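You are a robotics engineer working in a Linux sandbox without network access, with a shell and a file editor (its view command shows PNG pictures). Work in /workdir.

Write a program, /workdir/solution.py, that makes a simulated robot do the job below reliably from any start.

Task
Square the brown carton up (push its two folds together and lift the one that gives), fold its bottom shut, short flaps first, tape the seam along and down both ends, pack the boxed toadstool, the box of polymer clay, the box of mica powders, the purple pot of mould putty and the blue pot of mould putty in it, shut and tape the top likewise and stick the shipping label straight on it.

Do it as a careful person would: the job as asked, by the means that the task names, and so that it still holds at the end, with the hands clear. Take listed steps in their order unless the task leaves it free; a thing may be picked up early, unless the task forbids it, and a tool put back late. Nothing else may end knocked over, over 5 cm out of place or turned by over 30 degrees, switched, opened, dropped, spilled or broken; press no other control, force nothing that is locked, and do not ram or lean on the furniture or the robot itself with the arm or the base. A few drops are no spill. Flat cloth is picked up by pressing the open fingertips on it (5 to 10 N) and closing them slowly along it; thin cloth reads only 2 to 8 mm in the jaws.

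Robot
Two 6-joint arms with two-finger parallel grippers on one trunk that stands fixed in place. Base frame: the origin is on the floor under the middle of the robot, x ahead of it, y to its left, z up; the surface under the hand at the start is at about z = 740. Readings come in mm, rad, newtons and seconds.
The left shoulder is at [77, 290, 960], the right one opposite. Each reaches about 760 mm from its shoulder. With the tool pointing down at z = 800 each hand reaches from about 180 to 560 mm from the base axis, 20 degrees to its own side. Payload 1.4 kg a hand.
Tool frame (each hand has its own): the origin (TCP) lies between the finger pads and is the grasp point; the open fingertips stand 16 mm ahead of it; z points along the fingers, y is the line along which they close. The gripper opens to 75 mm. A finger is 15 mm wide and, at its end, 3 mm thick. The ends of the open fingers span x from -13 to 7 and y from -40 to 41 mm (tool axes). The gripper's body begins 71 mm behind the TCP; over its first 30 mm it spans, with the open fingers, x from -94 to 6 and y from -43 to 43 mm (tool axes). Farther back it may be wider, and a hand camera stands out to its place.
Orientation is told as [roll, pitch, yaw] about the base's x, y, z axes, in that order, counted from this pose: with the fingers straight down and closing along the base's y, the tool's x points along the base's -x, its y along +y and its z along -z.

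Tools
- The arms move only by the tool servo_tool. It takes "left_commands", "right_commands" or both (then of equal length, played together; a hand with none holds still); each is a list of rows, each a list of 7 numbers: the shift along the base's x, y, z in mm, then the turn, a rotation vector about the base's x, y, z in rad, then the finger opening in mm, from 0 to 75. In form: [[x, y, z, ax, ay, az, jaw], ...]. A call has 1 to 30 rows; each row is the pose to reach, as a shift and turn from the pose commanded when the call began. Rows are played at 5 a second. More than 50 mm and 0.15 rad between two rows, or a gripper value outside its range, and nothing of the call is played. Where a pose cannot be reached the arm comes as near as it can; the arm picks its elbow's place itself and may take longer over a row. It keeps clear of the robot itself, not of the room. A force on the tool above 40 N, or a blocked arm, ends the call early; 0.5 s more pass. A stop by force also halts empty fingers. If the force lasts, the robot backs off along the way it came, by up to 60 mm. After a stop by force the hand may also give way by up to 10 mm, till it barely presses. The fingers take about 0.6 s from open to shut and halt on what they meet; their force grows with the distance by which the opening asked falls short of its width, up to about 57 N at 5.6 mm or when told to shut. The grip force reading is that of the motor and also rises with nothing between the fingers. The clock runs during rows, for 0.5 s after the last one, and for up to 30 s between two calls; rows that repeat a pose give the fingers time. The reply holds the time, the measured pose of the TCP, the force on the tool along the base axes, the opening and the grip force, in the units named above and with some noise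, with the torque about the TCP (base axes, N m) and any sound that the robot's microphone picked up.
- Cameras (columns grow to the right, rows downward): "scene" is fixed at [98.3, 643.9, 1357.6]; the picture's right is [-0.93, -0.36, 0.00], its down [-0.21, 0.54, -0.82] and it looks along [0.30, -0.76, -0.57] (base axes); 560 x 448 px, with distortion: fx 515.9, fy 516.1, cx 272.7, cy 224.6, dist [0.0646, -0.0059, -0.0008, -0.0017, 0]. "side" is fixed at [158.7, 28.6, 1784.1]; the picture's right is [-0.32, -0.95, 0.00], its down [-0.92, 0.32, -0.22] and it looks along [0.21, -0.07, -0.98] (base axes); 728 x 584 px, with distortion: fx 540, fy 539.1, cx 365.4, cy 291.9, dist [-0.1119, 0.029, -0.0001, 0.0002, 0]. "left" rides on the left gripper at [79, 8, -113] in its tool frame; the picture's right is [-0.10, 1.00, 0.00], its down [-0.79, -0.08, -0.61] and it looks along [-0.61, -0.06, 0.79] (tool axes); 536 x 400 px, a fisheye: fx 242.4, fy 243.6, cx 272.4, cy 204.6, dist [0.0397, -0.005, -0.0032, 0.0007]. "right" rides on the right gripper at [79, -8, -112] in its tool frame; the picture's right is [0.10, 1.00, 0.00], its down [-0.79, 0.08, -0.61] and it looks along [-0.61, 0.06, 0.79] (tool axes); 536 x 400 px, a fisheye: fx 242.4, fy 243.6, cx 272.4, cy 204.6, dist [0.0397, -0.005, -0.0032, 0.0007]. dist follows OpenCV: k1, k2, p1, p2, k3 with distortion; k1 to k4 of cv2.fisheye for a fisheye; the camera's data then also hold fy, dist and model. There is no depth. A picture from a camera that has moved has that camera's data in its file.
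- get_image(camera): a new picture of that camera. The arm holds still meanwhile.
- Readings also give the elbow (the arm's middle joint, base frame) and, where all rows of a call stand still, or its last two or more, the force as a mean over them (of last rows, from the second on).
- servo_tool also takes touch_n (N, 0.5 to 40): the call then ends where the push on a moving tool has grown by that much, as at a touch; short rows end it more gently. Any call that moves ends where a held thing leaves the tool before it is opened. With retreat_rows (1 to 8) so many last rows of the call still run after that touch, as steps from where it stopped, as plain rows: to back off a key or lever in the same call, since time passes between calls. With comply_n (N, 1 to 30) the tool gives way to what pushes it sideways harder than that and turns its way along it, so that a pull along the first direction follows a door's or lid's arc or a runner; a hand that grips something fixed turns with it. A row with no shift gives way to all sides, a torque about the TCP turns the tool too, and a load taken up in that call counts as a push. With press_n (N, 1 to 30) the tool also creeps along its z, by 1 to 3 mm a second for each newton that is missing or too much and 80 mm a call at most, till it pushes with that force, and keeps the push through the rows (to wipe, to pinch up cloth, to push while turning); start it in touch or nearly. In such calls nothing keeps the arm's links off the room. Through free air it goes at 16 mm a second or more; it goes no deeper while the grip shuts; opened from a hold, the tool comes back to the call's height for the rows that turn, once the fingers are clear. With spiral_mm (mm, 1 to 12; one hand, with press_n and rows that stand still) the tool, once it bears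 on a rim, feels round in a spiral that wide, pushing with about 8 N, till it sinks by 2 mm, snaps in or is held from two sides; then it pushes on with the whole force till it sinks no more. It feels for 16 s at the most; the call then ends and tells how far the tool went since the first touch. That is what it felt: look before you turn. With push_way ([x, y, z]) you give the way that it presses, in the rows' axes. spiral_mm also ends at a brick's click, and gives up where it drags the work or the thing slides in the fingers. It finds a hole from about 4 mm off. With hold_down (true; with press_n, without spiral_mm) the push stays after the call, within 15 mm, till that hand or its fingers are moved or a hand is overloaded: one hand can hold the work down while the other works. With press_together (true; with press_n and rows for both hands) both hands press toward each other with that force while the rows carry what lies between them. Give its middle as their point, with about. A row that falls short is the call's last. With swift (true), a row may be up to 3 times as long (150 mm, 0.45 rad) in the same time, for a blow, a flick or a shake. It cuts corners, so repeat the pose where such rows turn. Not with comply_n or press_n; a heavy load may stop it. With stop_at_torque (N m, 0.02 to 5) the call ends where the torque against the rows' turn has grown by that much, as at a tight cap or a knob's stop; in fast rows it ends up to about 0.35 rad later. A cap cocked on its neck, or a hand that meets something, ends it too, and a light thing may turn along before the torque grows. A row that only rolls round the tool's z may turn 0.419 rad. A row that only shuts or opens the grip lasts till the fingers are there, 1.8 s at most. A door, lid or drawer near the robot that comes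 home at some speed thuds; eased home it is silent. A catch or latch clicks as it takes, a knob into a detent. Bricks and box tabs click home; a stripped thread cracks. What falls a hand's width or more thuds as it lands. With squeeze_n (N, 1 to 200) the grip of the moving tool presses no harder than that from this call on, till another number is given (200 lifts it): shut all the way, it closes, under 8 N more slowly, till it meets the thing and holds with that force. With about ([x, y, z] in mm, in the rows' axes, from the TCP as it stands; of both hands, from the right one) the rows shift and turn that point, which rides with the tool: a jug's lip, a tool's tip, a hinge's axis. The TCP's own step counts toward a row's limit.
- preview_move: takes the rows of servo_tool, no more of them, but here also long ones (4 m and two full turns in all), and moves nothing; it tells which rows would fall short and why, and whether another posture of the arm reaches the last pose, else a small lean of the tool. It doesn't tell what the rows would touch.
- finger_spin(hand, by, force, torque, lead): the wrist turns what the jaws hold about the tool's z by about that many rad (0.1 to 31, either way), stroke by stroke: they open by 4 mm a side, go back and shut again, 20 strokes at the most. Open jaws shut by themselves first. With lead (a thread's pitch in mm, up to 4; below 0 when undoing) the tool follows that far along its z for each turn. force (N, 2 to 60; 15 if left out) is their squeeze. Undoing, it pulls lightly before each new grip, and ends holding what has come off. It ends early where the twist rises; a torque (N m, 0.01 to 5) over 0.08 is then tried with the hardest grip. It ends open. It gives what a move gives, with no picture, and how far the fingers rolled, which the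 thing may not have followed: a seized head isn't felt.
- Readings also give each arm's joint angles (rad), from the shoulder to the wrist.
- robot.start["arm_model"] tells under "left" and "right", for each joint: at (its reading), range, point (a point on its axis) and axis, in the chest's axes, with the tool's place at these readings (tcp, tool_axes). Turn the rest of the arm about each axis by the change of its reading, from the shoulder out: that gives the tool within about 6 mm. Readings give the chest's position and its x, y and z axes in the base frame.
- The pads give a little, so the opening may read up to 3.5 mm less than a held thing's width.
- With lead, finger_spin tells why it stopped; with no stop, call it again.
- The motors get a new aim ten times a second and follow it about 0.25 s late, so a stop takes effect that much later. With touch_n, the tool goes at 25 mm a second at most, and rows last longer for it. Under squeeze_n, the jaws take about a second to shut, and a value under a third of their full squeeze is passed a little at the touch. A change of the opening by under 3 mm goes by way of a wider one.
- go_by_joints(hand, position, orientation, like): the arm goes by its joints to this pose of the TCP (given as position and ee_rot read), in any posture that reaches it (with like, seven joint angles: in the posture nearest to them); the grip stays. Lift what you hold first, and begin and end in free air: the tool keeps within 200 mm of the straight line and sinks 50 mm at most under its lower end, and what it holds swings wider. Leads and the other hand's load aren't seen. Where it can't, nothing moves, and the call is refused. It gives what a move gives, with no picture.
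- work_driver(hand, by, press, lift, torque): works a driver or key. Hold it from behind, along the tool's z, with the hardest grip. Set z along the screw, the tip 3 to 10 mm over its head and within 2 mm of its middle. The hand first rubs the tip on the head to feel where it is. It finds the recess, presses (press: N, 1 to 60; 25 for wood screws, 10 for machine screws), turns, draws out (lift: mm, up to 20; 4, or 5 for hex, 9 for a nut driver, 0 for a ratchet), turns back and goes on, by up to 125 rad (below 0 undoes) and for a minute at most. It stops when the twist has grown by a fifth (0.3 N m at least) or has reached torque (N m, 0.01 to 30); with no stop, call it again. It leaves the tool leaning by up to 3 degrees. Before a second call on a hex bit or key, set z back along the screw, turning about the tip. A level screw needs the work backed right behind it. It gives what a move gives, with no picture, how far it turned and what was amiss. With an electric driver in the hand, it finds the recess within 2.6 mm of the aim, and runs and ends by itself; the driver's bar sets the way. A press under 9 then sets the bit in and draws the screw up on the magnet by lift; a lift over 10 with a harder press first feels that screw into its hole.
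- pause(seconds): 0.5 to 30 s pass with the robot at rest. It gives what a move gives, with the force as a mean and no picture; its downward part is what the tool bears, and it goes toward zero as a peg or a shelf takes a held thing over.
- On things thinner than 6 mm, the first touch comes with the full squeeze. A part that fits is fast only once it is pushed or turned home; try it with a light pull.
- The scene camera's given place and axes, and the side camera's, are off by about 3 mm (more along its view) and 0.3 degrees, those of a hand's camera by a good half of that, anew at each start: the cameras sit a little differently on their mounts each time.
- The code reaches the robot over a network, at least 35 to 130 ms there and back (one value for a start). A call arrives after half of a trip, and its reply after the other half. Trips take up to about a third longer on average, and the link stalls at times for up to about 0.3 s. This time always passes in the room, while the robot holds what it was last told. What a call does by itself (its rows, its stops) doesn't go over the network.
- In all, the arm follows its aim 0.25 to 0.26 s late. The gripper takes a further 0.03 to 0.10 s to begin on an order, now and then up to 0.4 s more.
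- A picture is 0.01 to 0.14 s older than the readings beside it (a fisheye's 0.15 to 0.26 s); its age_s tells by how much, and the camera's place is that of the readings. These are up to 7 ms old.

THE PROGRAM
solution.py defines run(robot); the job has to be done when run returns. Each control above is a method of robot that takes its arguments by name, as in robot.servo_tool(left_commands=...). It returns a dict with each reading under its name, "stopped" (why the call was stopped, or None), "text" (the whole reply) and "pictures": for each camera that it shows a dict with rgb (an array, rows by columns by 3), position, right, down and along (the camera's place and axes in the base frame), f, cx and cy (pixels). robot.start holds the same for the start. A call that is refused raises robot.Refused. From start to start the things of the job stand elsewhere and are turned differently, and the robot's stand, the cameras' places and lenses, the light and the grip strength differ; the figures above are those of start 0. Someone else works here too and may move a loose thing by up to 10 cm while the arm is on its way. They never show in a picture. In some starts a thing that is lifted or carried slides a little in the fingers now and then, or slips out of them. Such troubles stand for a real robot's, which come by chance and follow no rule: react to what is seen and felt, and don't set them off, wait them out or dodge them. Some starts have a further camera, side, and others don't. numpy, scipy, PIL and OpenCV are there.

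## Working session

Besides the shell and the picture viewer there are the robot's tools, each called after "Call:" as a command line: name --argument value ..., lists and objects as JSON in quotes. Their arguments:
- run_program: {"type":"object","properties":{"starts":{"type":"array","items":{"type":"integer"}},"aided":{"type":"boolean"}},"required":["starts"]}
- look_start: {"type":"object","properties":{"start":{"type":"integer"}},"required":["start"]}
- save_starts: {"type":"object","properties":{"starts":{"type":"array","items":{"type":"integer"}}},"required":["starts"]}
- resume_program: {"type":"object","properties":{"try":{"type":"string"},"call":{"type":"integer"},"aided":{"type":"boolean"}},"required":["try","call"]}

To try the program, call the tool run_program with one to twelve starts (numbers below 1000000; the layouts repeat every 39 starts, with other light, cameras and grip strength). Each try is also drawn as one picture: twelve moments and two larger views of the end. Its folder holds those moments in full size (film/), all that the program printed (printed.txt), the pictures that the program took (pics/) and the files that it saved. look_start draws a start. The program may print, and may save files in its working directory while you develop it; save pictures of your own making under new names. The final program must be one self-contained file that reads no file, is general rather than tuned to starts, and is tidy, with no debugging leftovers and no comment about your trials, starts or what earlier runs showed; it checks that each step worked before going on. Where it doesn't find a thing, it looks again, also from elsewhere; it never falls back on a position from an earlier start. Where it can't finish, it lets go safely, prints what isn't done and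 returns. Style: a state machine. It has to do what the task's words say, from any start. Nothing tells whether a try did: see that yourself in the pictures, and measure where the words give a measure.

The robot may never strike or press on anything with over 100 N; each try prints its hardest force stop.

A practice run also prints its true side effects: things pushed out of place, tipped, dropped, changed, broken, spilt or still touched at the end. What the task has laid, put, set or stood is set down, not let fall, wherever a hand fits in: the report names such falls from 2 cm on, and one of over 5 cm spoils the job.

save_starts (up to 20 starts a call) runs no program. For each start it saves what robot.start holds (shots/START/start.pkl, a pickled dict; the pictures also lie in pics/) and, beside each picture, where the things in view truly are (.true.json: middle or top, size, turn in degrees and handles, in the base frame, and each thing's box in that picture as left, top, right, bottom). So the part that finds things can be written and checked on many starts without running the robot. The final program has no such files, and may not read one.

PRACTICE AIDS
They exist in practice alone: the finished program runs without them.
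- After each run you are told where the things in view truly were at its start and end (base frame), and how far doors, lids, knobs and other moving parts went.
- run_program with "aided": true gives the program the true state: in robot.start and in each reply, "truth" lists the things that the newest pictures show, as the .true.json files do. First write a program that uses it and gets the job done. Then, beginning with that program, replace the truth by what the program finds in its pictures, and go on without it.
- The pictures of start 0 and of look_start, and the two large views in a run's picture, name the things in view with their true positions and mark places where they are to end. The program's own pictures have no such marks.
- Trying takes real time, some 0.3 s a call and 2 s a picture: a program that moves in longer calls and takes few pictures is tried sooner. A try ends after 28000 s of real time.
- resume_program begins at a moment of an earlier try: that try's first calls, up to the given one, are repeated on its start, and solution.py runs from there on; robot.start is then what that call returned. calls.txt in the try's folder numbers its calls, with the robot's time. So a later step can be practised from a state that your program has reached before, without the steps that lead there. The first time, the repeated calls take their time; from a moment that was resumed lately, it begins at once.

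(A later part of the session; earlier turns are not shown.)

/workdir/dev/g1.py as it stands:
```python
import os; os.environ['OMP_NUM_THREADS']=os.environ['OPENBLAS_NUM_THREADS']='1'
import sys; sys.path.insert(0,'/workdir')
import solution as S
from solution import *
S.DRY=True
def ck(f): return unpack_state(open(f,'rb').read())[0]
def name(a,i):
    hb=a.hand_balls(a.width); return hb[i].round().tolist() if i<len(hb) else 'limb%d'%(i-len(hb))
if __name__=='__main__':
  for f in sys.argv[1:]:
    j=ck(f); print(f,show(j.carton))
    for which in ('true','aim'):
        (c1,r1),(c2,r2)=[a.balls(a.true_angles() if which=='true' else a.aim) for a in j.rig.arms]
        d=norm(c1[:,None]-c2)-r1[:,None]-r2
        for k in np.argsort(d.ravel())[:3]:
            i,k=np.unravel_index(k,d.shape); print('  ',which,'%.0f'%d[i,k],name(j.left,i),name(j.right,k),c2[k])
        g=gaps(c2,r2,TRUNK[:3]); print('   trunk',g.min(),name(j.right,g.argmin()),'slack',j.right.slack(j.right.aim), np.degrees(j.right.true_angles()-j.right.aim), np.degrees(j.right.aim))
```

```bash
cd /workdir && cat dev/sv.py && cat dev/debug.py
```

```text
import sys; sys.path.insert(0,'/workdir/dev')
from g1 import *
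import time
from PIL import Image
P=S._print
def replay(f,side=True):
    job,raw,T=unpack_state(open(f,'rb').read()); S.TRUTH.clear(); S.TRUTH.update(T); S.TRUTH.pop('gauge',0); S.LINES.clear()
    for c in job.eyes.cameras.values(): c.error=0*c.error; c.light=vec(0,0,4.6); c.__dict__.update(EXTRA(c))
    groups=[raw[:4],raw[4:8]]+[[r] for r in raw[8:]]; V=[]
    def look(*a,**k):
        v=[View(*r) for r in groups.pop(0) if side or r[0].name!='side']; V.extend(v); return v
    job.eyes.look=look; job.go=lambda *a,**k:0; job.vantages=lambda arm,*a:(np.tile(arm.p,(3,1)),np.tile(arm.R,(3,1,1)),0); job.slots=None
    S.surveyed=lambda *a:0; S.RENDER=True; got=[]; _fit=S.fit
    def fit(things,*a,**k):
        r=_fit(things,*a,**k); got.append(r); return r
    S.fit=fit
    try: Job.survey(job); ok=True
    except Trouble as e: ok=False
    S.fit=_fit
    things={}
    for r in got: things.update({(type(t).__name__,t.name):t for t in r[0]})
    return job,V,ok,list(things.values())
EXTRA=lambda c:{}
def draw(V,things,idx):
    ims=[]
    for i in idx:
        v=V[i]; im=v.raw[1].copy(); pts=edges_of(things)[0]; pts=pts[v.shows(pts,[s for t in things for s in t.looks()])]
        for p in v.pixels(pts): cv2.circle(im,(int(round(p[0])),int(round(p[1]))),1,(255,0,255),-1)
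        ims.append(cv2.resize(im[:290,50:486] if v.camera.arm else im,(560,380)))
    Image.fromarray(np.vstack([np.hstack(ims[i:i+3]) for i in range(0,len(ims),3)])).save('/tmp/a.png')
if __name__=='__main__':
    for f in sys.argv[1:]:
        t0=time.time(); job,V,ok,things=replay(f,not os.environ.get('NOSIDE')); dt=time.time()-t0
        sup=S.fit(things,V,reaches=(2,))[1]; r=sup[:,0]/sup[:,1].clip(1); S.DRY=False
        E=[(t,truly(t,S.TRUTH)) for t in things]; S.DRY=True; d=np.array([(a.origin-b.origin)[:2] for a,b in E if b]).reshape(-1,2)
        sh=[int(a)/max(int(b),1)-2*int(c[:-1])/100 for a,b,c in (l.split('/') for l in S.LINES[-7:])]
        P(f[5:].split('/')[0].replace('_start',':'),'ok ' if ok else 'BAD','all %.2f worst %.2f'%(sup[:,0].sum()/sup[:,1].sum(),r.min()),'share %.2f'%min(sh),*(['bias (%.0f,%.0f) dev %.1f'%(*d.mean(0),norm(d-d.mean(0)).max())] if len(d) else []),'%ds'%dt)
        if os.environ.get('V'):
            P(' '.join('%s%d'%(v.camera.name[0],100*x) for v,x in zip(V,r))); P(*S.LINES)
            for c in job.eyes.cameras.values(): P(c.name,c.error/c.spread)
            draw(V,things,np.argsort(r)[:6])
import pickle, time, sys, base64, zlib, io
np.set_printoptions(precision=1,suppress=True,linewidth=200)
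TRUTH={}; HEARD=[]; JOB=[None]; COUNT=[0]; DRY=False; CAMS=('scene',); SUPPORT=[]; SCORES={}; HYBRID=False; FRESH={}; LINES=[]
_print=print
def print(*a):
    if DRY: return _print(*a)
    with open('log.txt','a') as f: _print(*a,file=f)
def note(rig,reply,rows):
    if max(r[2] for r in rows)>.9: HEARD.append('strain %.2f'%max(r[2] for r in rows)); DRY and print(HEARD.pop(),sys._getframe(3).f_code.co_name,sys._getframe(3).f_lineno)
    HEARD.extend(l[7:] if l.startswith('heard') else l[:12]+l[-130:] for l in reply['text'].split('\n') if l.startswith(('heard','right hand','left hand','stopped')))
LIM=False
def rated(arm,score,R,points,turns,jaw,blocks,touched):
    if score<.3 and LIM:
        P=np.reshape(points,(-1,3))
        for p,M in zip(P,np.broadcast_to(turns@R,(len(P),3,3))): print('   z',M[:,2],'slack %.2f'%arm.slack(arm.angles(p,M)),len(blocks)); limits(arm,p,M,jaw,blocks+list(touched))
    if score<.3: print('  tight',sys._getframe(2).f_code.co_name,sys._getframe(2).f_lineno,arm.side,'%.2f'%score)
def upd(r):
    seen={}
    for t in r.get('truth',[]):
        n=t['name'].replace('brown carton ','')
        if n in seen and 'pot' in n: n+='2'
        seen[n]=t
    for n in ('right wall','back wall'):
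        if n in seen and 'left wall' not in seen: seen['left wall']={'now':seen[n]['now'] if n[0]=='r' else 180-seen[n]['now']}
    for n,t in seen.items():
        if n.startswith(('box','pot','leaflet','label printer')) and 'centre' in t and t['centre'][2]<900:
            W=TRUTH.setdefault('where',{}).setdefault(n.rstrip('2'),[]); d=min([norm(vec(*t['centre'])-w) for w in W],default=0)
            if not W or d>3: W.append(vec(*t['centre']))
            if 3<d<70: HEARD.append('MOVED %s %d'%(n.split()[-1],d))
    TRUTH.update(seen); FRESH.update(seen); return seen
def gauge(t):
    a,b=TRUTH.get('gauge',{'g':(t,t)})['g']; p=b.at((t.origin-a.origin)@a.axes)
    return replace(t,x=p[0],y=p[1],heading=t.heading+b.heading-a.heading)
def truly(guess,T=FRESH):
    if DRY: return guess
    if isinstance(guess,Gun) and 'red tape gun' in T and guess.level==TABLE:
        g=T['red tape gun']; p=vec(*g['centre'])+turn(Z,g['yaw'])@vec(37,9,0); return gauge(Gun(p[0],p[1],g['yaw']))
    if isinstance(guess,Printer) and 'shipping label' in T:
        l=T['shipping label']; return gauge(Printer(*l['centre'][:2],l['yaw']+90))
    if isinstance(guess,Label) and 'shipping label' in T:
        l=T['shipping label']; return gauge(Label(*l['centre'][:2],l['yaw']+90,l['centre'][2]))
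    if isinstance(guess,Flat) and 'brown carton' in T:
        c=T['brown carton']; m=vec(*c['centre'])-turn(Z,c['yaw']+180)@X*75; return gauge(Flat(m[0],m[1],(c['yaw']+180)%360))
    if isinstance(guess,Carton) and 'brown carton' in TRUTH:
        T=TRUTH; c=T['brown carton']; k=replace(guess,x=0,y=0,heading=(c['yaw']+180)%360,corner=T['left wall']['now'])
        if abs(c['tilt']-min(k.roll,360-k.roll))>10: return None
        m=vec(*c['centre'])+76.5*k.across*(-1 if k.roll>=180 else 1)
        end=' top flap' if k.roll>=180 else ' bottom flap'; names=('left','right')+(('front','back') if k.roll>=180 else ('back','front'))
        return gauge(replace(k,x=m[0],y=m[1],**{s:T.get(n+end,{'now':0})['now'] for s,n in zip(SIDES,names)}))
    if isinstance(guess,Item):
        c=[gauge(replace(guess,x=t['centre'][0],y=t['centre'][1],heading=guess.heading if guess.round else t['yaw'],level=t['centre'][2]-t['size'][2]/2)) for n,t in T.items() if 'size' in t and n.rstrip('2') in guess.name]
        return min(c,key=lambda t:norm(t.origin-guess.origin)) if c else None
def delta(a,b):
    if not(a and b): return '-'
    v=[a.x-b.x,a.y-b.y,(a.heading-b.heading+90)%180-90]+([getattr(a,k)-getattr(b,k) for k in('corner',*SIDES)] if isinstance(a,Carton) and isinstance(b,Carton) else [a.level-b.level])
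    return '('+','.join('%d'%round(x) for x in v)+')'
def show(k):
    return '%s%d(%d,%d,%d)c%d[%d,%d,%d,%d]'%('r',*np.round([k.roll,k.x,k.y,k.heading,k.corner,k.left,k.right,k.far,k.near])) if isinstance(k,Carton) else '(%d,%d,%d)'%(k.x,k.y,k.heading) if k else '-'
def heard():
    s='+'.join(HEARD).replace(', ',''); HEARD.clear(); return '' if DRY else s
def surveyed(job,views,support):
    open('survey.pkl','wb').write(pack_state((job,[v.raw for v in views],TRUTH),1))
    TRUTH.pop('gauge',0); t=truly(job.carton,TRUTH)
    if t: TRUTH['gauge']={'g':(t,job.carton)}
    print('survey',show(job.carton),delta(job.carton,t),'%.2f'%(support[:,0]/support[:,1].clip(1)).min(),*[delta(k,truly(k,TRUTH)) for k in job.things()[1:]],heard()); print('  ',*LINES); LINES.clear()
_View=View.__init__
def _init(s,camera,rgb,q,balls): _View(s,camera,rgb,q,balls); s.raw=(camera,rgb,q,balls)
View.__init__=_init
_look=Eyes.look
RENDER=False
def look(s,*a,**k): FRESH.clear(); return [] if DRY and not RENDER else _look(s,*a,**k)
Eyes.look=look
_locate=locate
def locate(guesses,views,scenery=(),share=.5,**k):
    thing=guesses[0]
    if DRY and not RENDER: return thing
    if len(views)>8:
        SUPPORT.clear(); got=_locate(guesses,views,scenery,share,**k); LINES.append(SUPPORT[0]); return got
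    t=truly(thing) if not k else None; SUPPORT.clear()
    got=_locate(guesses,views,scenery,share,**k)
    if got and not k and type(got)!=type(thing) or isinstance(got,Carton) and got.roll!=thing.roll: t=truly(got)
    open(f'v{COUNT[0]:03d}.pkl','wb').write(pack_state(dict(guess=thing,truth=t,got=got,k=k,scenery=scenery,views=[v.raw for v in views]),1))
    f=sys._getframe(1)
    while f.f_code.co_name in('see','<genexpr>','<listcomp>'): f=f.f_back
    print(COUNT[0],f.f_code.co_name,thing.name.split()[-1 if 'pot' not in thing.name else 0],show(t or got),'guess',delta(thing,t or got),'err',delta(got,t) if got else 'NONE',*SUPPORT,heard()); COUNT[0]+=1
    return got
def snap(job,tag,cams=None,save=False):
    if DRY: return {}
    FRESH.clear()
    for c in (cams or CAMS) if "where" in TRUTH else ():
        r=job.rig.robot.get_image(camera=c)
        cv2.imwrite(f's{COUNT[0]:03d}_{tag.rstrip("0123456789,-")}_{c}.png',r['pictures'][c]['rgb'][...,::-1])
    seen=FRESH; c=seen.get('brown carton')
    print(COUNT[0],tag,' '.join('%s=%.0f'%(''.join(w[0] for w in n.split()[:2]),t['now']) for n,t in sorted(seen.items()) if abs(t.get('now',0))>2.5 and n not in('back wall','right wall')), ('(%d,%d,%d|%d,%d)'%(*c['centre'],c['yaw']+180,c['tilt'])) if c else '', *['%s(%d,%d,%d)w%.0f'%(a.side[0],*np.round(a.pose()[0]-a.p),a.width) for a in job.rig.arms],heard())
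    COUNT[0]+=1
    return seen
class Counted:
    def __init__(s,robot,n,first):
        s._r=robot; s.n=n; s.start={**first,**robot.start}; s.Refused=robot.Refused; s.time=0
    def __getattr__(s,k):
        f=getattr(s._r,k)
        def g(*a,**kw):
            r=f(*a,**kw); s.n+=1; s.time=r.get('time',s.time)
            if k=='get_image': upd(r)
            return r
        return g
def pack_state(o,level=6):
    class P(pickle.Pickler):
        def persistent_id(s,x):
            if isinstance(x,Counted): return 'robot'
            if isinstance(x,type) and x.__module__==Job.__module__: return x.__name__
    b=io.BytesIO(); P(b).dump(o); return zlib.compress(b.getvalue(),level)
def unpack_state(data,robot=None):
    class U(pickle.Unpickler):
        def persistent_load(s,k): return robot if k=='robot' else globals()[k]
    return U(io.BytesIO(zlib.decompress(data))).load()
def checkpoint(job,name):
    n=job.rig.robot.n; print('CK',n,name,'t=%d'%job.rig.robot.time)
    if not DRY: open(f'ck_{n}.pkl','wb').write(pack_state((job,name,n,TRUTH,COUNT[0])))
def begin(robot):
    robot=Counted(robot,0,{})
    if 'STATE' in globals():
        job,name,robot.n,T,COUNT[0]=unpack_state(base64.b64decode(STATE),robot); TRUTH.update(T)
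    else:
        upd(robot.start); job=Job(robot); name='survey'
    JOB[0]=job
    return job,name
def troubled(job,e):
    import traceback; print('TROUBLE',[(f.name,f.lineno) for f in traceback.extract_tb(e.__traceback__)[1:]],heard(),*LINES); LINES.clear(); snap(job,'trouble')
def stepped(job,state):
    name=state.__name__ if state else None
    if name!='inspect': checkpoint(job,name)
    if DRY==False and LAST and job.visits[name]>=job.visits0[name]+3 and name not in('inspect','pack','recover'): return None
    if name==LAST or name=='recover' and (DRY or job.visits['recover']>=MAXREC): return None
    return state
def run(robot):
    job,name=begin(robot); job.visits['recover']=0; job.visits0=Counter(job.visits)
    if (FIRST or name)!='survey': Job.survey=getattr(Job,FIRST or name)
    job.run()
def limits(arm,p,R,jaw,blocks,rise=(0,)):
    out=[]
    for h in rise:
        c,r=arm.balls(arm.angles(p+h*Z,R),jaw); w=arm.room_wanted(); hb=arm.hand_balls(jaw)
        for j,b in enumerate(blocks):
            g=b.distance(c)-r; i=(g/w).argmin(); out.append((round(g[i]/w[i],2),round(g[i],1),h,b.colour,j,hb[i].round().tolist() if i<len(hb) else i-len(hb)))
    print('   limits',*[str(o).replace('np.float64','') for o in sorted(out,key=lambda o:o[0])[:3]])
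Rig.squeeze=200
VERB=False
def flap_log(job,arm,bent,k,angle,force):
    d=arm.pose()[0]-bent.on_flap(k,0,0)[0]; i=-d@bent.side(k)[1]
    if not DRY: HEARD.append('%d:%d/%d/%.1f'%(angle,np.degrees(np.arctan2(i,d[2]))+6,np.hypot(i,d[2]),force))
Job.doubted={}
def presurvey(job,views):
    if not DRY: open('pre.pkl','wb').write(pack_state((job,[v.raw for v in views],TRUTH),1))
```

```bash
cd /workdir && sed -n 1,420p src/50_job.py
```

```text
# ---------------------------------------------------------------- the job

# How a hand holds an item: its lean (degrees) about the line of closing, and how far along the item from its middle.
HOLDS = np.array([(lean, shift) for lean in range(-15, 51, 5) for shift in (0, 0.15, 0.3)])
PLAIN_GRIP, TAPING_GRIP = turn(Y, -10) @ DOWN, turn(Y, -27) @ turn(Z, 180) @ DOWN
LABEL_DIP = 47
CREASE_HEIGHTS = [(3.5, 9), (3.5, 10.5), (3.5, 7.5), (5, 9)]
VISITS = {"inspect": 120, "recover": 30, "pack": 25, "fold_short_flap": 16, "press_long_flaps": 14, "survey": 3}
Transfer = namedtuple("Transfer", "score arm take put")


def likeness(choices, R):
    """1 for the same orientation, 0 for a quarter turn away."""
    return (np.einsum("nij,ij->n", choices, R) - 1) / 2


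def firmness(choices):
    """How well a hand can press down: best with the wrist right above the fingertips."""
    return -2 * norm((choices @ unit(Chain.WRIST - TIP))[:, :2])


def tour(start, postures, count):
    """So many postures that differ most from each other, in an order that makes a short way."""
    chosen = [start]
    for _ in range(count):
        chosen.append(postures[norm((postures[:, None] - chosen) / (postures.std(0) + 1e-6)).min(1).argmax()])
    q = chosen.pop(0)
    while chosen:
        q = chosen.pop(norm(chosen - q).argmin())
        yield q


def pushing(force):
    """A waypoint that only changes the push."""
    return None, None, None, force


def jaws(width):
    """Waypoints that give the fingers time to reach an opening."""
    return [(None, None, width)] * 5


def check_grip(arm, name, least, most):
    if not least <= arm.width <= most:
        raise Trouble(f"the {arm.side} hand has no hold of the {name}")


class Job:
    """The state machine. Each state is a method that returns the next one."""

    def __init__(self, robot):
        self.rig = Rig(robot)
        self.left, self.right = self.rig.arms
        self.eyes = Eyes(self.rig)
        self.table = self.leaflet = self.printer = self.carton = self.gun = self.gun_home = self.label = None
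        self.items, self.contents, self.doubted, self.slots, self.site = [], {}, {}, None, None
        self.parked, self.taped, self.smoothed, self.visits = False, set(), False, Counter()

    def run(self):
        state, berths = self.survey, Counter()
        while state:
            self.visits[state.__name__] += 1
            if self.visits[state.__name__] > VISITS.get(state.__name__, 9):
                state = self.give_up
            self.left.berth = self.right.berth = berths[state]
            try:
                state = state()
            except Exception as trouble:
                berths[state] += 12 * isinstance(trouble, Crowded)
                print(f"{state.__name__}: {trouble}")
                troubled(self, trouble)  # DEBUG
                state = self.recover
            state = stepped(self, state)  # DEBUG
        print("Not done: " + ", ".join(self.undone()) if self.undone() else "The job is done.")

    def undone(self):
        steps = {"squaring the carton": isinstance(self.carton, Carton),
                 "shutting and taping the bottom": BOTTOM_UP in self.taped,
                 **{f"packing the {item.name}": item.name in self.contents for item in GOODS},
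                 "shutting and taping the top": UPRIGHT in self.taped, "sticking the label on": self.smoothed,
                 "putting the tape gun back": not self.gun_home or self.gun.close_to(self.gun_home)}
        return [step for step, done in steps.items() if not done]

    # ------------------------------------------------------------ after a mishap

    def first_time(self, mishap):
        """Some mishaps are worth one new attempt, and are put up with after that."""
        self.visits[mishap] += 1
        return self.visits[mishap] == 1

    def let_go(self):
        """Ends all pushes, frees the hands, and puts back what they carry; only the label stays in the fingers."""
        self.rig.wait(0.5)
        for arm in self.rig.arms:
            arm.steer(PAD)
            arm.rest_where_it_is()
            if isinstance(arm.load.thing, (Gun, Item)) and arm.width < 8:
                held = arm.held()
                self.note(replace(arm.load.thing, x=held.x, y=held.y, heading=bearing(held.axes[:, 0])))
                arm.load = Load()
        self.rig.move({arm: jaws(0 if arm.load.thing else min(75, arm.width + 10)) for arm in self.rig.arms})
        for arm in self.rig.arms:
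            with suppress(Trouble):
                self.back_off(arm)
        self.rig.resync()
        for arm in self.rig.arms:
            if isinstance(arm.load.thing, (Gun, Item)):
                self.stand_back(self.rig.other(arm))
                self.lay(arm, arm.load.thing)

    def back_off(self, arm):
        """Moves a hand a little, the way that frees it best."""
        ways = unit(np.vstack([Z, -arm.R[:, 2], ANY_WAY[:80, 2] + 0.6 * Z]))
        q = arm.angles(arm.p + ways[:, None] * vec(10, 25, 50)[:, None], arm.R)
        centres, radii = arm.balls(q)
        gap = np.minimum(gaps(centres, radii, self.obstacles()), gaps_between(centres, radii, *self.rig.other(arm).balls()) - 30)
        score = np.minimum(gap, 15).sum(-1) + 300 * np.minimum(arm.slack(q), 0)
        self.rig.move({arm: [(arm.p + 50 * ways[score.sum(-1).argmax()],)]}, speed=50)

    def recover(self):
        """Lets go and finds everything anew."""
        self.let_go()
        if not self.slots:
            return self.survey
        self.carton = self.find(self.carton)
        views = self.eyes.look(*self.rig.arms)
        for thing in (self.gun, *self.items):
            with suppress(Trouble):
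                found = self.see(thing, views) or self.find(thing)
                self.parked = self.parked and (thing is not self.gun or found.close_to(thing))
                self.note(found)
        return self.inspect

    def give_up(self):
        for step in (self.let_go, self.return_gun, self.finish):
            with suppress(Exception):
                if self.slots:
                    step()

    def finish(self):
        self.stand_back(*self.rig.arms)

    # ------------------------------------------------------------ planning

    def things(self, but=None):
        """What stands on the table besides the carton."""
        absent = None, but, self.left.load.thing, self.right.load.thing
        return [thing for thing in (self.leaflet, self.printer, self.gun, *self.items) if thing not in absent]

    def note(self, thing):
        """Keeps in mind where the gun or an item is."""
        if isinstance(thing, Gun):
            self.gun = thing
            return
        self.items = [item for item in self.items if item.name != thing.name]
        if self.carton.roll == UPRIGHT and gaps(thing.origin + 10 * Z, 0, self.carton.body()) < 0:
            self.contents[thing.name] = thing, self.carton
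        else:
            self.items.append(thing)

    @property
    def packed(self):
        return [item.riding(carton, self.carton) for item, carton in self.contents.values()]

    def around(self, but=None):
        return [block for thing in self.things(but) for block in thing.blocks()]

    def trunk(self, margin=0):
        return [shape(DARK, centre, size + 2 * (margin + self.left.berth)) for shape, centre, size in TRUNK]

    def room(self, but=None):
        """What the arms keep clear of, the carton excepted."""
        return self.trunk() + (self.table.blocks() if self.slots else UNEXPLORED) + self.around(but)

    def obstacles(self):
        return self.room() + (self.carton.blocks() if self.carton else [])

    def choose(self, arm, points, choices, jaw, avoid=(), touched=(), others=None, turns=np.eye(3), liking=0, but=None):
        """The tool orientation that leaves most room along a stroke."""
        score = arm.rate(np.reshape(points, (-1, 3)), turns @ choices[:, None], jaw, self.room(but) + list(avoid),
                         touched, others)
        best = (score + liking).argmax()
        rated(arm, score[best], choices[best], points, turns, jaw, self.room(but) + list(avoid), touched)  # DEBUG
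        if score[best] < -5:
            raise Trouble(f"the {arm.side} hand finds no posture for its work")
        return choices[best]

    def go(self, arm, p, R, jaw, speed=220):
        """Takes a hand to a pose through free air; the other arm makes way if it has nothing to do."""
        other, blocks = self.rig.other(arm), self.obstacles()
        goal = arm.angles(p, arm.eased(p, R))
        if arm.slack(goal) < -0.08:
            raise Trouble(f"the {arm.side} hand cannot reach {p.round()}")
        route = arm.route(goal, max(jaw, arm.width), blocks, other.balls())
        if other.idle and (not route or gaps_between(*arm.balls(np.linspace(arm.aim, goal, 6)[1:]), *other.balls()).min() < 50):
            arm.idle = False
            self.go(other, *other.aside, 75)
            route = arm.route(goal, max(jaw, arm.width), blocks, other.balls())
        if not route:
            raise Trouble(f"the {arm.side} arm finds no free way")
        self.rig.follow(arm, route, jaw, speed)

    def vantages(self, arm, target, nearest, farthest):
        """Poses of a hand that have room and show a point from above, and the camera's place for each."""
        arm.steer(TIP)
        points, eyes = self.eyes.vantages(arm, target, nearest, farthest)
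        able = np.flatnonzero(unit(eyes - target)[:, 2] > 0.55)
        score = arm.rate(points[able, None], ANY_WAY[able, None], 75, self.obstacles(), (), self.rig.other(arm).balls())
        able = able[score > np.clip(0.7 * score.max(), 0, 0.4)]
        if not len(able):
            p, R = arm.aside
            return p[None], R[None], p[None]
        return points[able], ANY_WAY[able], eyes[able]

    def stand_back(self, *arms, target=None, swing=0):
        """Takes hands out of the way, to where their cameras see the carton or another thing."""
        target = np.round((target or self.carton).middle / 40 + 0.3 * Z) * 40
        for arm in sorted(arms, key=lambda arm: -arm.sign * arm.p[1]):
            points, axes, eyes = self.vantages(arm, target, 360, 460)
            cost = (norm(eyes - target - turn(Z, -arm.sign * swing) @ vec(-40, 290 * arm.sign, 290))
                    + 60 * norm(arm.angles(points, axes)[:, 4:] - (math.pi / 2, 0)) + self.eyes.hidden(target, eyes))
            best = cost.argmin()
            if norm(arm.p - points[best]) > 1:
                self.go(arm, points[best], axes[best], 0 if arm.load.thing else 75)
            arm.idle = not arm.load.thing

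    def sited(self, carton):
        """The standing carton at a free place that both arms reach, with its length toward the left shoulder."""
        x, y = np.mgrid[240:580:10, -340:40:10].reshape(2, -1)
        c = np.column_stack([x, y, np.full(x.shape, TABLE + 20)])
        to_left, to_right = ((arm.base - c) * vec(1, 1, 0) for arm in self.rig.arms)
        t = unit(to_left)
        a, b = np.mgrid[-1:1:7j, -1:1:7j].reshape(2, -1, 1, 1)
        outline = c + a * 110 * t + b * 92 * np.cross(t, Z)
        free = gaps(outline, 0, self.around() + (self.gun_home.blocks() if self.taped else [])).min(0)
        inside = self.table.margin(outline).min(0)
        cost = (np.hypot(norm(to_left) - 545, 0.5 * (norm(to_right) - 420))
                + 3 * np.maximum(35 - free, 0) + 10 * np.maximum(15 - free, 0) + 10 * np.maximum(12 - inside, 0))
        best = cost.argmin()
        self.site = replace(carton, x=x[best], y=y[best], heading=bearing(t[best]))
        return self.site

    # ------------------------------------------------------------ looking

    def survey(self):
        """Finds everything, and learns from pictures in many postures where the hands truly are."""
        arms = self.rig.arms
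        views = []
        for ahead, aside, lean in ((330, 250, 8), (300, 400, 28)):
            for arm in arms:
                self.go(arm, vec(ahead, arm.sign * aside - 60, 1010), turn(Y, -lean) @ DOWN, 75)
            views += self.eyes.look(*arms)
        table = search(Table(250, 280), views, 200, (0,))
        flat = search(Flat(420, -150, 90), views, 280, range(-30, 31, 4), lambda p: table.margin(p) > 60)
        self.leaflet = Leaflet(*table.at(vec(470, -260, 0))[:2], level=TABLE + 30)
        for arm in arms:
            home = arm.p, arm.R
            postures = arm.angles(*self.vantages(arm, flat.at(arm.sign * 110 * X), 240, 400)[:2])
            for q in tour(arm.aim, postures, 8):
                with suppress(Trouble):
                    self.go(arm, *arm.pose(q), 75, speed=300)
                views += self.eyes.look(arm, fixed=False)
            self.go(arm, *home, 75, speed=300)
        presurvey(self, views)  # DEBUG
        table, flat = fit([table, flat], views, reaches=(30, 20, 12, 6, 3), calibrate=True)[0]
        things = [search(thing, views, reach, turns, table.bears) for thing, reach, turns in (
            (Leaflet(*table.at(vec(505, -260, 0))[:2]), 70, (0,)), (Printer(600, -350), 280, range(-60, 61, 6)),
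            (Gun(420, -400), 280, range(-60, 61, 6)),
            *[(replace(item, x=480, y=100), 300, (0,) if item.round else range(0, 180, 10)) for item in GOODS])]
        (table, flat, *things), support = fit([table, flat, *things], views, reaches=(20, 12, 6, 3), calibrate=True)
        things = [locate([thing], views, [table, flat, *[other for other in things if other is not thing]], 0.3)
                  or isinstance(thing, Leaflet) and thing for thing in things]
        if not all(things) or support[:, 0].sum() < 0.5 * support[:, 1].sum():
            raise Trouble("not everything is to be seen")
        things = fit([table, flat, *things], views, reaches=(3, 2), calibrate=True)[0]
        for arm in arms:
            arm.calibrate(self.eyes.cameras[arm.side].error[6:])
        self.table, self.carton, self.leaflet, self.printer, self.gun, *self.items = things
        self.slots = self.plan_slots()
        surveyed(self, views, support)  # DEBUG
        return self.inspect

    def see(self, thing, views, share=0.5, guesses=()):
        """Where a thing is, if the pictures show it about where it is expected."""
        scenery = [other for other in (self.table, self.carton, *self.things(), *self.packed) if other.name != thing.name]
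        return locate([thing, *guesses], views, scenery, share)

    def find(self, thing):
        """Looks for a thing, from several places if need be."""
        for swing, reach, share in ((0, 170, 0.45), (35, 300, 0.42), (-25, 400, 0.38), (15, 400, 0.35)):
            self.stand_back(*self.rig.arms, target=thing, swing=swing)
            views = self.eyes.look(*self.rig.arms)
            found = self.see(thing, views, 0.58) or self.see(thing, views, share, [
                search(pose, views, reach, turns, self.table.bears) for pose, turns in thing.postures()])
            if found and norm(found.middle - thing.middle) < 45:
                return found
            thing = found or thing
        raise Trouble(f"the {thing.name} is not to be seen")

    def confirm(self, thing, *arms):
        """A last look at a thing before a hand touches it. If it is hard to see, it is searched for once and then trusted."""
        found, doubted = self.see(thing, self.eyes.look(*arms), 0.35), self.doubted.pop(thing.name, None)
        if not found and doubted and doubted.close_to(thing):
            return thing
        if not found or not found.close_to(thing):
            self.doubted[thing.name] = thing
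            raise Trouble(f"the {thing.name} has moved")
        return found

    def inspect(self):
        """Looks at the carton, and tells from its condition what comes next."""
        self.rig.squeeze = FULL_SQUEEZE
        if not self.parked and UPRIGHT not in self.taped:
            return self.park_gun
        carton = self.carton = self.find(self.carton)
        if carton.roll == LYING and carton.corner < 60:
            return self.square
        if carton.roll in (LYING, ON_ITS_BACK):
            return self.stand_up
        shift, angle = (45, 7) if carton.corner > 78 else (70, 22)
        astray = (norm(carton.origin - self.site.origin) > shift
                  or cos(carton.heading - bearing(self.left.base - carton.origin)) < cos(angle))
        if astray and carton.roll not in self.taped and self.visits["place_carton"] < 7:
            return self.place_carton
        if carton.roll == UPRIGHT and self.items:
            flared = self.packed or self.visits["flare_flaps"] > 1 or max(getattr(carton, k) for k in SIDES) < -3
            return self.pack if flared else self.flare_flaps
        if min(carton.far, carton.near) < 76 and not self.label:
            if min(carton.far, carton.near) > 32:
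                return self.press_long_flaps
            covered = min(carton.far, carton.near) > 25
            return self.fold_long_flaps if covered or min(carton.left, carton.right) > 63 else self.fold_short_flap
        self.carton = carton.shut()
        if carton.roll not in self.taped:
            return self.tape
        if carton.roll == BOTTOM_UP:
            return self.turn_over
        if not self.label:
            return self.lay_label if self.right.load.thing else self.take_label
        return self.return_gun if self.smoothed else self.smooth_label

    # ------------------------------------------------------------ the carton

    def square(self):
        """Raises the right fold while the left hand stops the other, and bends the walls past square so that they stay."""
        carton, left, right, move = self.carton, self.left, self.right, self.rig.move
        flat, corner = carton.flattened(), carton.corner
        t = flat.axes[:, 0]
        n = np.cross(t, Z)
        far_edge = flat.origin + 127 * n + 10 * Z + np.outer(range(-30, 191, 20), t)
        shift = max((-50 * t + away * n for away in np.linspace(np.clip(375 - flat.x, 0, 70), 0, 8)),
                    key=lambda shift: min(12, gaps(far_edge + shift, 0, self.around()).min()))
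        stop = 187 * t + 3.5 * Z
        strokes = {left: np.array([stop + 6 * Z, stop + shift + 15 * Z]),
                   right: np.array([flat.fold(corner) + 11 * Z - 8 * t, flat.fold(60), flat.fold(90) + shift, flat.fold(135) + shift])}
        leans = np.mgrid[20:36:5, 0:41:5].reshape(2, -1).T
        choices = {arm: np.array([turn(t, -back) @ tool_axes(-arm.sign * t * sin(out) - Z * cos(out),
                                                             x=-0.25 * arm.sign * t * (back > 0) - n) for out, back in leans])
                   for arm in strokes}
        c = max((flat.origin + aside * n for aside in (0, -18, 18, -35, 35)), key=lambda c: min(
            0.4, *[arm.rate(c + strokes[arm], choices[arm][:, None], 0, self.room()).max() for arm in strokes]))
        for arm, height in zip(strokes, CREASE_HEIGHTS[(self.visits["square"] - 1) % len(CREASE_HEIGHTS)]):
            R = self.choose(arm, c + strokes[arm], choices[arm], 0, liking=(leans[:, 0] - leans[:, 1]) / 100)
            jaw = max(0, height / abs(R[2, 1]) - 6)
            arm.steer_upper_tip(R, jaw)
            self.go(arm, c + strokes[arm][0] + 50 * Z, R, jaw)
        c = c + self.confirm(carton, left, right).flattened().origin - flat.origin
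        move({left: [(c + stop + 8 * Z,)]})
        move({left: [(c + stop - 2 * Z, None, None, -6 * Z)]}, speed=15)
        pivot = self.lift_fold(flat, c, max(2, corner))

        def fold(angle, moved, down):
            ahead = (1.6 + down * cos(angle)) / sin(angle)
            return pivot + moved + flat.fold(angle), None, None, max(ahead, 1.2) * t - down * Z

        leaning = rot((math.asin(-left.R[:, 2] @ t) - math.radians(42)) * n) @ left.R
        stop = c + stop + 10 * Z
        move({left: [(stop, None, None, -2.6 * t), (stop - 50 * t,), (stop + shift,), (None, leaning, None, -1.8 * t)],
              right: [fold(80, NO_PUSH, 2), fold(84, -50 * t, 2), *[fold(a, shift, 2) for a in (88, 95, 103)], fold(108, shift, 4)]}, speed=40)
        snap(self, "shifted")  # DEBUG
        move({left: [(left.p + 22 * t + 15 * Z, None, None, NO_PUSH), (left.p + 45 * t + 60 * Z,), (left.p + 130 * t + 130 * Z,)]})
        move({right: [fold(a, shift, 4) for a in range(115, 137, 7)]}, speed=60)
        self.rig.wait(2)
        snap(self, "over")  # DEBUG
        move({right: [(pivot + shift + flat.fold(a), None, None, NO_PUSH) for a in range(125, 74, -10)]
              + [(pivot + shift + flat.fold(75) + 40 * Z - 20 * t,)]}, speed=70)
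        self.carton = replace(flat, x=flat.x + shift[0], y=flat.y + shift[1]).opened(84)
        return self.inspect

    def lift_fold(self, flat, c, begin):
        """Pushes the two folds together and lifts the right one; gives the carton's middle as the right hand feels it.

        The carton only gives if each fold is pushed at the height of its crease. So one finger of each hand stands on
        the table, and the jaws are opened till the tip of the other one is at that height."""
        left, right, move = self.left, self.right, self.rig.move
        t, first, on_table = flat.axes[:, 0], c + flat.fold(begin), begin < 6
        move({right: [(first - 8 * t + 8 * Z,)]})
        move({left: [(), pushing(-6 * Z - 2 * t), pushing(-6 * Z - 3 * t), pushing(-6 * Z - 4 * t)],
              right: [(first + along * t, None, None, (ahead * t - down * Z) * on_table)
                      for along, ahead, down in ((-8, 0, 2), (0, 2, 2), (4, 4.5, 2.5), (7, 8, 3.5))]}, speed=6)
        snap(self, "push")  # DEBUG
        pivot = c + right.pose()[0] - first
        steps = [(a, force if begin < 10 else min(force, 7))
                 for a, force in ((10, 8), (12, 22), (14, 22), (22, 13), (35, 7), (50, 5), (63, 4), (77, 3)) if a > begin]
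        for part in filter(None, (steps[:-2], steps[-2:])):
            move({left: [pushing(-6 * Z - 0.85 * force * t) for _, force in part],
                  right: [(pivot + flat.fold(a), None, None, force * t - a / 30 * Z) for a, force in part]}, speed=40)
            snap(self, "up")  # DEBUG
            if abs(right.lag() @ t) > 20:
                move({left: [pushing(-3 * Z)], right: [(first - 25 * t + 5 * Z, None, None, NO_PUSH)]}, speed=40)
                raise Trouble("the fold does not give")
        return pivot

    def lifts(self, poses):
        """How high the carton has to be raised in each pose to clear what stands around."""
        around = self.around()
        for pose in poses:
            corners = np.concatenate([wall.corners() for wall in pose.walls()])
            points = (corners[:, None] + corners) / 2
            yield next((h for h in range(14, 70, 8) if gaps(points + h * Z, 0, around).min() > 12), 70) * Z
```

```bash
cd /workdir && (python3 dev/sv.py runs/08[78]_start*/survey.pkl > /tmp/sv1.txt 2>&1 &) ; (NOSIDE=1 python3 dev/sv.py runs/08[78]_start*/survey.pkl > /tmp/sv2.txt 2>&1 &) ; sed -n 420,720p src/50_job.py
```

```text
            yield next((h for h in range(14, 70, 8) if gaps(points + h * Z, 0, around).min() > 12), 70) * Z

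    def stand_up(self):
        """Pinches the upper flap of the end that faces the robot and swings the carton onto its other end."""
        start, arm, move = self.carton, self.left, self.rig.move
        goal = self.sited(replace(start, roll=start.roll + 90))
        poses, bends = start.on_the_way(goal, 7), np.linspace(30, 10, 7)
        turns = np.array([pose.axes @ turn(X, bend) for pose, bend in zip(poses, bends)])
        turns = turns @ turns[0].T
        pinch = np.array([pose.on_flap(FAR, -bend, 60)[0] + 15 * pose.axes[:, 0] for pose, bend in zip(poses, bends)])
        carried = pinch + list(self.lifts(poses))
        first, normal = start.on_flap(FAR, start.far - 8, 60)[0] + 15 * start.axes[:, 0], start.on_flap(FAR, -30, 0)[1]
        choices = closing_along(normal, 3)
        self.stand_back(self.right)
        arm.steer(PAD)
        R = self.choose(arm, [first, *carried[2:5:2], pinch[-1]], choices[choices[:, :, 2] @ start.up < -0.35], 20,
                        turns=turns[::2])
        self.go(arm, first + 20 * start.up - 30 * R[:, 2], R, 60)
        self.confirm(start, *self.rig.arms)
        move({arm: [(first,), (pinch[0], None, 20)] + jaws(0)}, speed=40)
        check_grip(arm, "flap", 1, 6)
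        self.carton = goal
        move({arm: [(p, B @ R) for p, B in zip(carried, turns)]}, speed=70)
        snap(self, "carried")  # DEBUG
        move({arm: [(pinch[-1] - 4 * Z,), ()] + jaws(50)
              + [(pinch[-1] + 50 * Z,)]}, speed=40)
        return self.inspect

    def pinch_flap(self, arm, k):
        """Takes hold of an open flap's upper edge, leaning away from the other hand."""
        carton = self.carton
        p, normal = carton.on_flap(k, getattr(carton, k), 60)
        own_side, choices = arm.sign * carton.axes[:, 0], closing_along(normal, 3)
        p, choices = p + 60 * own_side * (k == NEAR), choices[choices[:, 2, 2] < -0.5]
        arm.steer(PAD)
        R = self.choose(arm, [p, p + 45 * Z], choices, 20, [carton.flap(j) for j in SIDES if j != k],
                        liking=-choices[:, :, 2] @ (own_side + 0.3 * Z))
        self.go(arm, p + 45 * Z, R, 55)
        self.confirm(carton, *self.rig.arms)
        self.rig.move({arm: [(p,), ()] + jaws(0)}, speed=50)
        check_grip(arm, "flap", 1, 6)

    def push_flap(self, arm, k, steps):
        """Folds a flap with a fingertip, which pushes harder whenever it lags; the other hand pushes back.

        A step is the flap's angle, the fingertip's place and the axes of both hands. A level push shears the carton till
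        a short flap jams, so the push is kept steep, and a jam is eased by a pull outward."""
        holder, extra, rest = self.rig.other(arm), 0.0, getattr(self.carton, k)
        for angle, p, R, other in steps:
            ahead = -self.carton.on_flap(k, np.interp(angle, (0, 30, 60, 100, 136), (-10, 20, 68, 92, 126)), 0)[1]
            push = ahead * (np.clip(0.13 * (angle - rest), 0, 4.5) + extra)
            back = push * vec(-0.7, -0.7, 0) + holder.push * Z
            self.rig.move({arm: [(p, R, None, push)], holder: [(None, other, None, back)]}, speed=50)
            if k in (LEFT, RIGHT) and 55 < angle < 110 and arm.lag() @ ahead > 12:
                out = self.carton.side(k)[1]
                self.rig.move({arm: [pushing(2.5 * out - 5 * Z), (), pushing(push)],
                               holder: [pushing(holder.push * Z - out), (), pushing(back)]})
                HEARD.append("JAM")  # DEBUG
            extra = np.clip(extra + 0.08 * arm.lag() @ ahead, -2, 4) * (angle > rest + 10)
            flap_log(self, arm, self.carton, k, angle, norm(push))  # DEBUG

    def fold_short_flap(self):
        """Bends a short flap in so far that it stays nearly level.

        The other hand keeps the carton square by the opposite flap or, once that is folded, by the near one."""
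        carton, move = self.carton, self.rig.move
        arm, holder, k = (self.left, self.right, LEFT) if carton.left < 64 else (self.right, self.left, RIGHT)
        held, rest = RIGHT if k == LEFT and carton.right < 15 else NEAR, getattr(carton, k)
        self.stand_back(arm)
        self.pinch_flap(holder, held)

        def tip(angle):
            bent = carton.sheared(np.interp(angle, (0, 25), (carton.corner, 89)), held).with_flap(k, angle)
            aside = np.interp(angle, (50, 100), (25, 0)) * (held == NEAR)
            return bent.on_flap(k, angle, np.interp(angle, (0, 35, 70, 136), (57, 58, 61, 56)), 6)[0] - aside * bent.across, bent

        axes = []
        for angle in (136, 75, 30, 0):
            p, bent = tip(angle)
            axes.insert(0, self.choose(arm, p, ANY_WAY, 0, (), bent.looks(), holder.balls(),
                                       liking=2 * likeness(ANY_WAY, axes[0]) if axes else 0))
        angles = np.linspace(min(rest, 40) - 22, 136, 12)
        axes = Slerp((angles[0], 55, 100, 136), Rotation.from_matrix(axes))(angles).as_matrix()
        self.go(arm, tip(angles[0])[0], axes[0], 0)
        move({holder: [pushing(-2 * Z)]})
        self.push_flap(arm, k, [(a, tip(a)[0], R, turn(Z, (tip(a)[1].corner - carton.corner) * (held == RIGHT)) @ holder.R)
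                                for a, R in zip(angles[1:], axes[1:])])
        snap(self, "bent")  # DEBUG
        move({arm: [(tip(a)[0], R, None, NO_PUSH) for a, R in zip(angles, axes) if a > 45][::-1], holder: [pushing(NO_PUSH)]}, speed=70)
        self.carton = tip(76)[1]
        self.stand_back(arm)
        move({holder: jaws(50) + [(holder.p + 45 * Z,)]})
        return self.inspect

    def fold_long_flaps(self):
        """Bends the long flaps down over the short ones; they spring back to the shape of a roof."""
        carton, left, right, move = self.carton, self.left, self.right, self.rig.move
        _, t, n = carton.frame()
        self.stand_back(left)
        if max(carton.far, carton.near) < 25:
            self.hold_short_flaps()

        def pinch(angle, down=0.0):
            return carton.on_flap(FAR, angle, 62)[0] + 93 * t, turn(-t, angle) @ grip, None, -down * Z

        left.steer(PAD)
        grip, choices = LEVEL, closing_along(n, 5)
        points, turns = (np.array([pinch(a)[i] for a in np.linspace(carton.far, 60, 5)]) for i in (0, 1))
        grip = self.choose(left, points, choices, 6, [carton.flap(NEAR, a) for a in (0, 20, 40, 60)], carton.body(),
                           right.balls(), turns, -0.5 * choices[:, :, 2] @ t)
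        p, R, *_ = pinch(carton.far)
        self.go(left, p - 45 * R[:, 2], R, 45)
        move({left: [(p,), ()] + jaws(0)}, speed=50)
        check_grip(left, "flap", 1, 6)
        move({left: [pinch(*step) for step in np.linspace((carton.far, 1), (60, 5), 5)[1:]]}, speed=50)
        if right.push.any():
            move({right: [(right.p + 45 * Z - 5 * n, None, None, NO_PUSH)]})
        snap(self, "far")  # DEBUG
        self.carton = replace(carton, left=88, right=88, far=60)
        self.plough_near_flap()
        move({right: [pushing(-13 * Z)], left: [pinch(33), *jaws(20), (pinch(33)[0] + 40 * t,)]}, speed=50)

        def tip(k, angle, gap=5):
            return carton.on_flap(k, angle, 60, gap)[0] + 65 * t * (k == FAR)

        self.carton = replace(carton.shut(), far=max(carton.far, 32))
        left.steer(TIP)
        angles, choices = np.linspace(self.carton.far - 10, 90, 6), closing_along(n)
        R = self.choose(left, [tip(FAR, a) for a in angles], choices, 0, (), carton.body(), right.balls(), liking=-choices[:, 2, 2])
        self.go(left, tip(FAR, angles[0]) + 25 * Z, R, 0)
        self.push_flap(left, FAR, [(a, tip(FAR, a), R, None) for a in angles])
        snap(self, "flat")  # DEBUG
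        for arm, k in ((left, FAR), (right, NEAR)):
            move({arm: [(tip(k, a, gap), None, None, NO_PUSH) for a, gap in ((85, 4), (60, 8), (52, 35))]})
        self.carton = replace(self.carton, far=52, near=52)
        return self.inspect

    def hold_short_flaps(self):
        """Holds both short flaps level with the right hand, for only then can a long flap pass over them."""
        carton, arm = self.carton, self.right
        between = carton.frame()[0] - 32 * carton.across - 13 * Z
        arm.steer(TIP)
        R = self.choose(arm, [between, between + 45 * Z], closing_along(carton.side(LEFT)[1], 3), 75,
                        [carton.flap(FAR, a) for a in (0, 20, 40)] + [carton.flap(NEAR)])
        self.go(arm, between + 45 * Z, R, 75)
        self.confirm(carton, self.left)
        self.rig.move({arm: [(between, None, None, -3 * Z)]}, speed=40)

    def plough_near_flap(self):
        """Runs the sloping side of the right fingers over the near flap, while the left hand pushes back on the far one."""
        carton, left, right = self.carton, self.left, self.right
        top, _, n = carton.frame()
        way = [(top + out * n + up * Z, None, None, ahead * np.interp(carton.near, (10, 45), (1, 0.3)) * n - down * Z)
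               for out, up, ahead, down in ((min(-112, 76 * sin(carton.near) - 102), 58, 0, 0), (-95, 58, 3, 1), (-80, 56, 6, 2),
                                            (-60, 53, 6, 3), (-35, 48, 5, 4), (-22, 30, 4, 6), (-20, 15, 2, 8), (-20, 3, 0, 10))]
        choices = np.array([tool_axes(-Z + lean * n, x=-n) for lean in (0.2, 0.3, 0.4, 0.5)])
        right.steer(TIP)
        self.go(right, way[0][0], self.choose(right, [step[0] for step in way], choices, 0, liking=-choices[:, :, 2] @ n), 0)
        left.steer(PAD + left.R.T @ (carton.on_flap(FAR, 0, 0)[0] - left.p))
        for part in (way[1:4], way[4:]):
            self.rig.move({right: part, left: [pushing(-4 * Z - (step[3] @ n) * n) for step in part]}, speed=50)
            snap(self, "near")  # DEBUG
            if right.lag() @ n > 32:
                raise Trouble("the near flap does not give")
        left.steer(PAD)

    def press_long_flaps(self):
        """Sets a fingertip of the left hand on each long flap, presses them flat and keeps them so."""
        carton, left = self.carton, self.left
        top, t, n = carton.frame()
        slopes = cos(np.clip(vec(carton.far, carton.near), 38, 53))
        height = min(60 * slopes.mean(), 64 * slopes.min())
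        way = []
        for share in np.linspace(1, 0, 5):
            far, near = 77 + 2 * share - height * np.sqrt(slopes ** -2 - share ** 2)
            way.append((top + 16 * t + (far - near) / 2 * n + (share * height + 4) * Z, None, far + near, 9.5 * (share - 1) * Z))
        left.steer(TIP)
        choices, above = closing_along(n, 3), way[0][0] + 30 * Z
        R = self.choose(left, [above, way[-1][0]], choices, 34, (), carton.body(), liking=firmness(choices))
        self.go(left, above, R, 75)
        self.confirm(carton, self.right)
        self.rig.move({left: way + jaws(way[-1][2] - 15) + jaws(way[-1][2])}, speed=35)
        snap(self, "pressed")  # DEBUG
        self.carton = self.confirm(carton.shut(), self.right)
        if min(self.carton.far, self.carton.near) < 62 or left.lag()[2] < -12:
            raise Trouble("the long flaps do not lie flat")
        self.carton = self.carton.shut()
        return self.tape

    # ------------------------------------------------------------ carrying

    def take(self, arm, thing, p, R):
        """Grips the gun or an item at a point, from above, and lifts it."""
        point, axes = (p - thing.origin) @ thing.axes, thing.axes.T @ R
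        arm.steer(PAD)
        self.go(arm, p + 55 * Z, R, min(75, thing.width + thing.leeway))
        thing = self.confirm(thing, arm)
        self.note(thing)
        self.rig.squeeze = thing.squeeze
        self.rig.move({arm: [(thing.at(point), thing.axes @ axes), ()] + 2 * jaws(0)}, speed=55)
        check_grip(arm, thing.name, thing.width - 7, thing.width + 7)
        arm.carry(thing, point, axes)
        self.rig.move({arm: [(arm.p + 55 * Z,)]}, speed=60)

    def lay(self, arm, goal, p=None, R=None):
        """Sets down what a hand carries, with the grip at a point or else as it was taken."""
        move, inside = self.rig.move, goal.level > TABLE
        if p is None:
            p, R = goal.at(arm.load.point), goal.axes @ arm.load.axes
        heights = (195, 110, 50) if inside else (55,)
        arm.steer(PAD)
        self.go(arm, p + heights[0] * Z, R, 0, speed=150)
        check_grip(arm, goal.name, 8, 75)
        if inside:
            self.confirm(self.carton, self.rig.other(arm))
            before = arm.load
            if self.see_load(arm, arm) and norm(rotvec(arm.load.axes.T @ before.axes)) < 0.25:
                p = p + R @ (before.middle - arm.load.middle)
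            elif self.first_time(f"the {goal.name} has slid"):
                raise Trouble(f"the {goal.name} has slid in the fingers")
        above = [(p + height * Z, R) for height in heights]
        for path, speed in ((above, 70), ([(p,), ()], 35)):
            move({arm: path}, speed)
            if inside and arm.lag()[2] < -14 and (speed == 70 or self.first_time(f"the {goal.name} sits high")):
                move({arm: above[::-1]}, 50)
                raise Trouble(f"something is in the way of the {goal.name}")
        snap(self, "put", (arm.side,))  # DEBUG
        arm.load = Load()
        self.note(goal)
        move({arm: jaws(min(75, arm.width + (11 if inside else goal.leeway))) + [(p + 30 * Z,)]}, speed=35)
        move({arm: above[::-1]})

    # ------------------------------------------------------------ the tape gun

    def see_load(self, arm, *arms):
        """Measures how a thing has settled in the fingers; tells whether it is there."""
        load, arm.load = arm.load, arm.load._replace(balls=Load().balls)
        views = self.eyes.look(*arms)
        (p, R), arm.load = arm.pose(), load
        held = locate([arm.held()], views, [self.table, self.carton], 0.25, level=5, pitch=5, roll=5, x=5, y=5, heading=5)
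        if held:
            print("  in hand", held.at(load.point) - p, np.degrees(rotvec(arm.held().axes.T @ held.axes)))  # DEBUG
            arm.carry(load.thing, (p - held.origin) @ held.axes, held.axes.T @ R)
        return bool(held)

    def park_gun(self):
        """Lays the gun out of the way, turned so that the wrist can take it as taping needs."""
        arm, flat = self.right, self.carton
        arm.steer(PAD)
        places = [Gun(*self.table.at(vec(ahead, -aside, 0))[:2], heading)
                  for ahead in range(80, 320, 20) for aside in (785, 810) for heading in range(0, 91, 5)]
        balls, axes = np.array([gun.at(Gun.balls[:, :3]) for gun in places]), np.array([gun.axes for gun in places])
        strokes = np.array([gun.at(Gun.GRIP + np.outer((0, 55), Z)) for gun in places])
        score = np.min([gaps(balls, Gun.balls[:, 3], self.around(self.gun) + flat.blocks()).min(-1) / 50,
                        *[arm.rate(strokes, axes[:, None] @ grip, 65, self.trunk() + self.around(self.gun)) / 0.6
                          for grip in (PLAIN_GRIP, TAPING_GRIP)]], 0)
        best = (np.minimum(score, 1) - norm(balls - self.gun.at(Gun.balls[:, :3])).mean(-1) / 1000).argmax()
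        print("  park %.2f" % score[best], show(self.gun), show(places[best]))  # DEBUG
        self.take(arm, self.gun, self.gun.at(Gun.GRIP), self.gun.axes @ PLAIN_GRIP)
        self.gun_home = self.gun_home or self.gun
        self.lay_gun(places[best])
        self.parked = True
        return self.inspect

    def lay_gun(self, goal):
        self.lay(self.right, goal)
        self.gun = self.confirm(goal, self.right)

    def return_gun(self):
        gun, home = self.gun, self.gun_home
        if home and not gun.close_to(home):
            self.take(self.right, gun, gun.at(Gun.GRIP), gun.axes @ PLAIN_GRIP)
            self.lay_gun(home)
        return self.finish

    def tape(self):
        """Rolls one strip up one end, along the seam and down the other end, while the left hand steadies the carton."""
        carton, left, right, move = self.carton, self.left, self.right, self.rig.move
        top, t, n = carton.frame()
        self.take(right, self.gun, self.gun.at(Gun.GRIP), self.gun.axes @ TAPING_GRIP)
        move({right: [(right.p + 40 * Z,)]})

        def roller(along, up, ahead=0.0, down=0.0):
            tilt = np.interp(along, (-60, 95, 130, 165), (85, 41, 41, 55))
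            nose = -t * cos(tilt) - Z * sin(tilt)
            axes = np.column_stack([nose, np.cross(nose, n), -n])
            return top + along * t + up * Z, axes @ right.load.axes, None, ahead * t - down * Z

        def roll(*steps, speed=30):
            """Tells whether the roller got there and tape was heard to come off the roll."""
            self.rig.heard = ""
            move({right: [roller(*step) for step in steps], left: [pushing(-9.5 * Z - 0.4 * step[2] * t) for step in steps]}, speed)
            snap(self, "roll%d,%d,%d" % tuple(np.array([t, n, Z]) @ (right.pose()[0] - top)))  # DEBUG
            return "rip" in self.rig.heard and norm(right.lag()) < 18

        def passing(first, last):
            right.steer(PAD + (Gun.ROLLER - right.load.point) @ right.load.axes)
            return right.swept(roller(along, 13)[:2] for along in range(first, last + 1, 15))

        left.steer(TIP)
        middle, choices = left.p if left.push.any() else top + 16 * t + 5 * Z, closing_along(n, 3)
```

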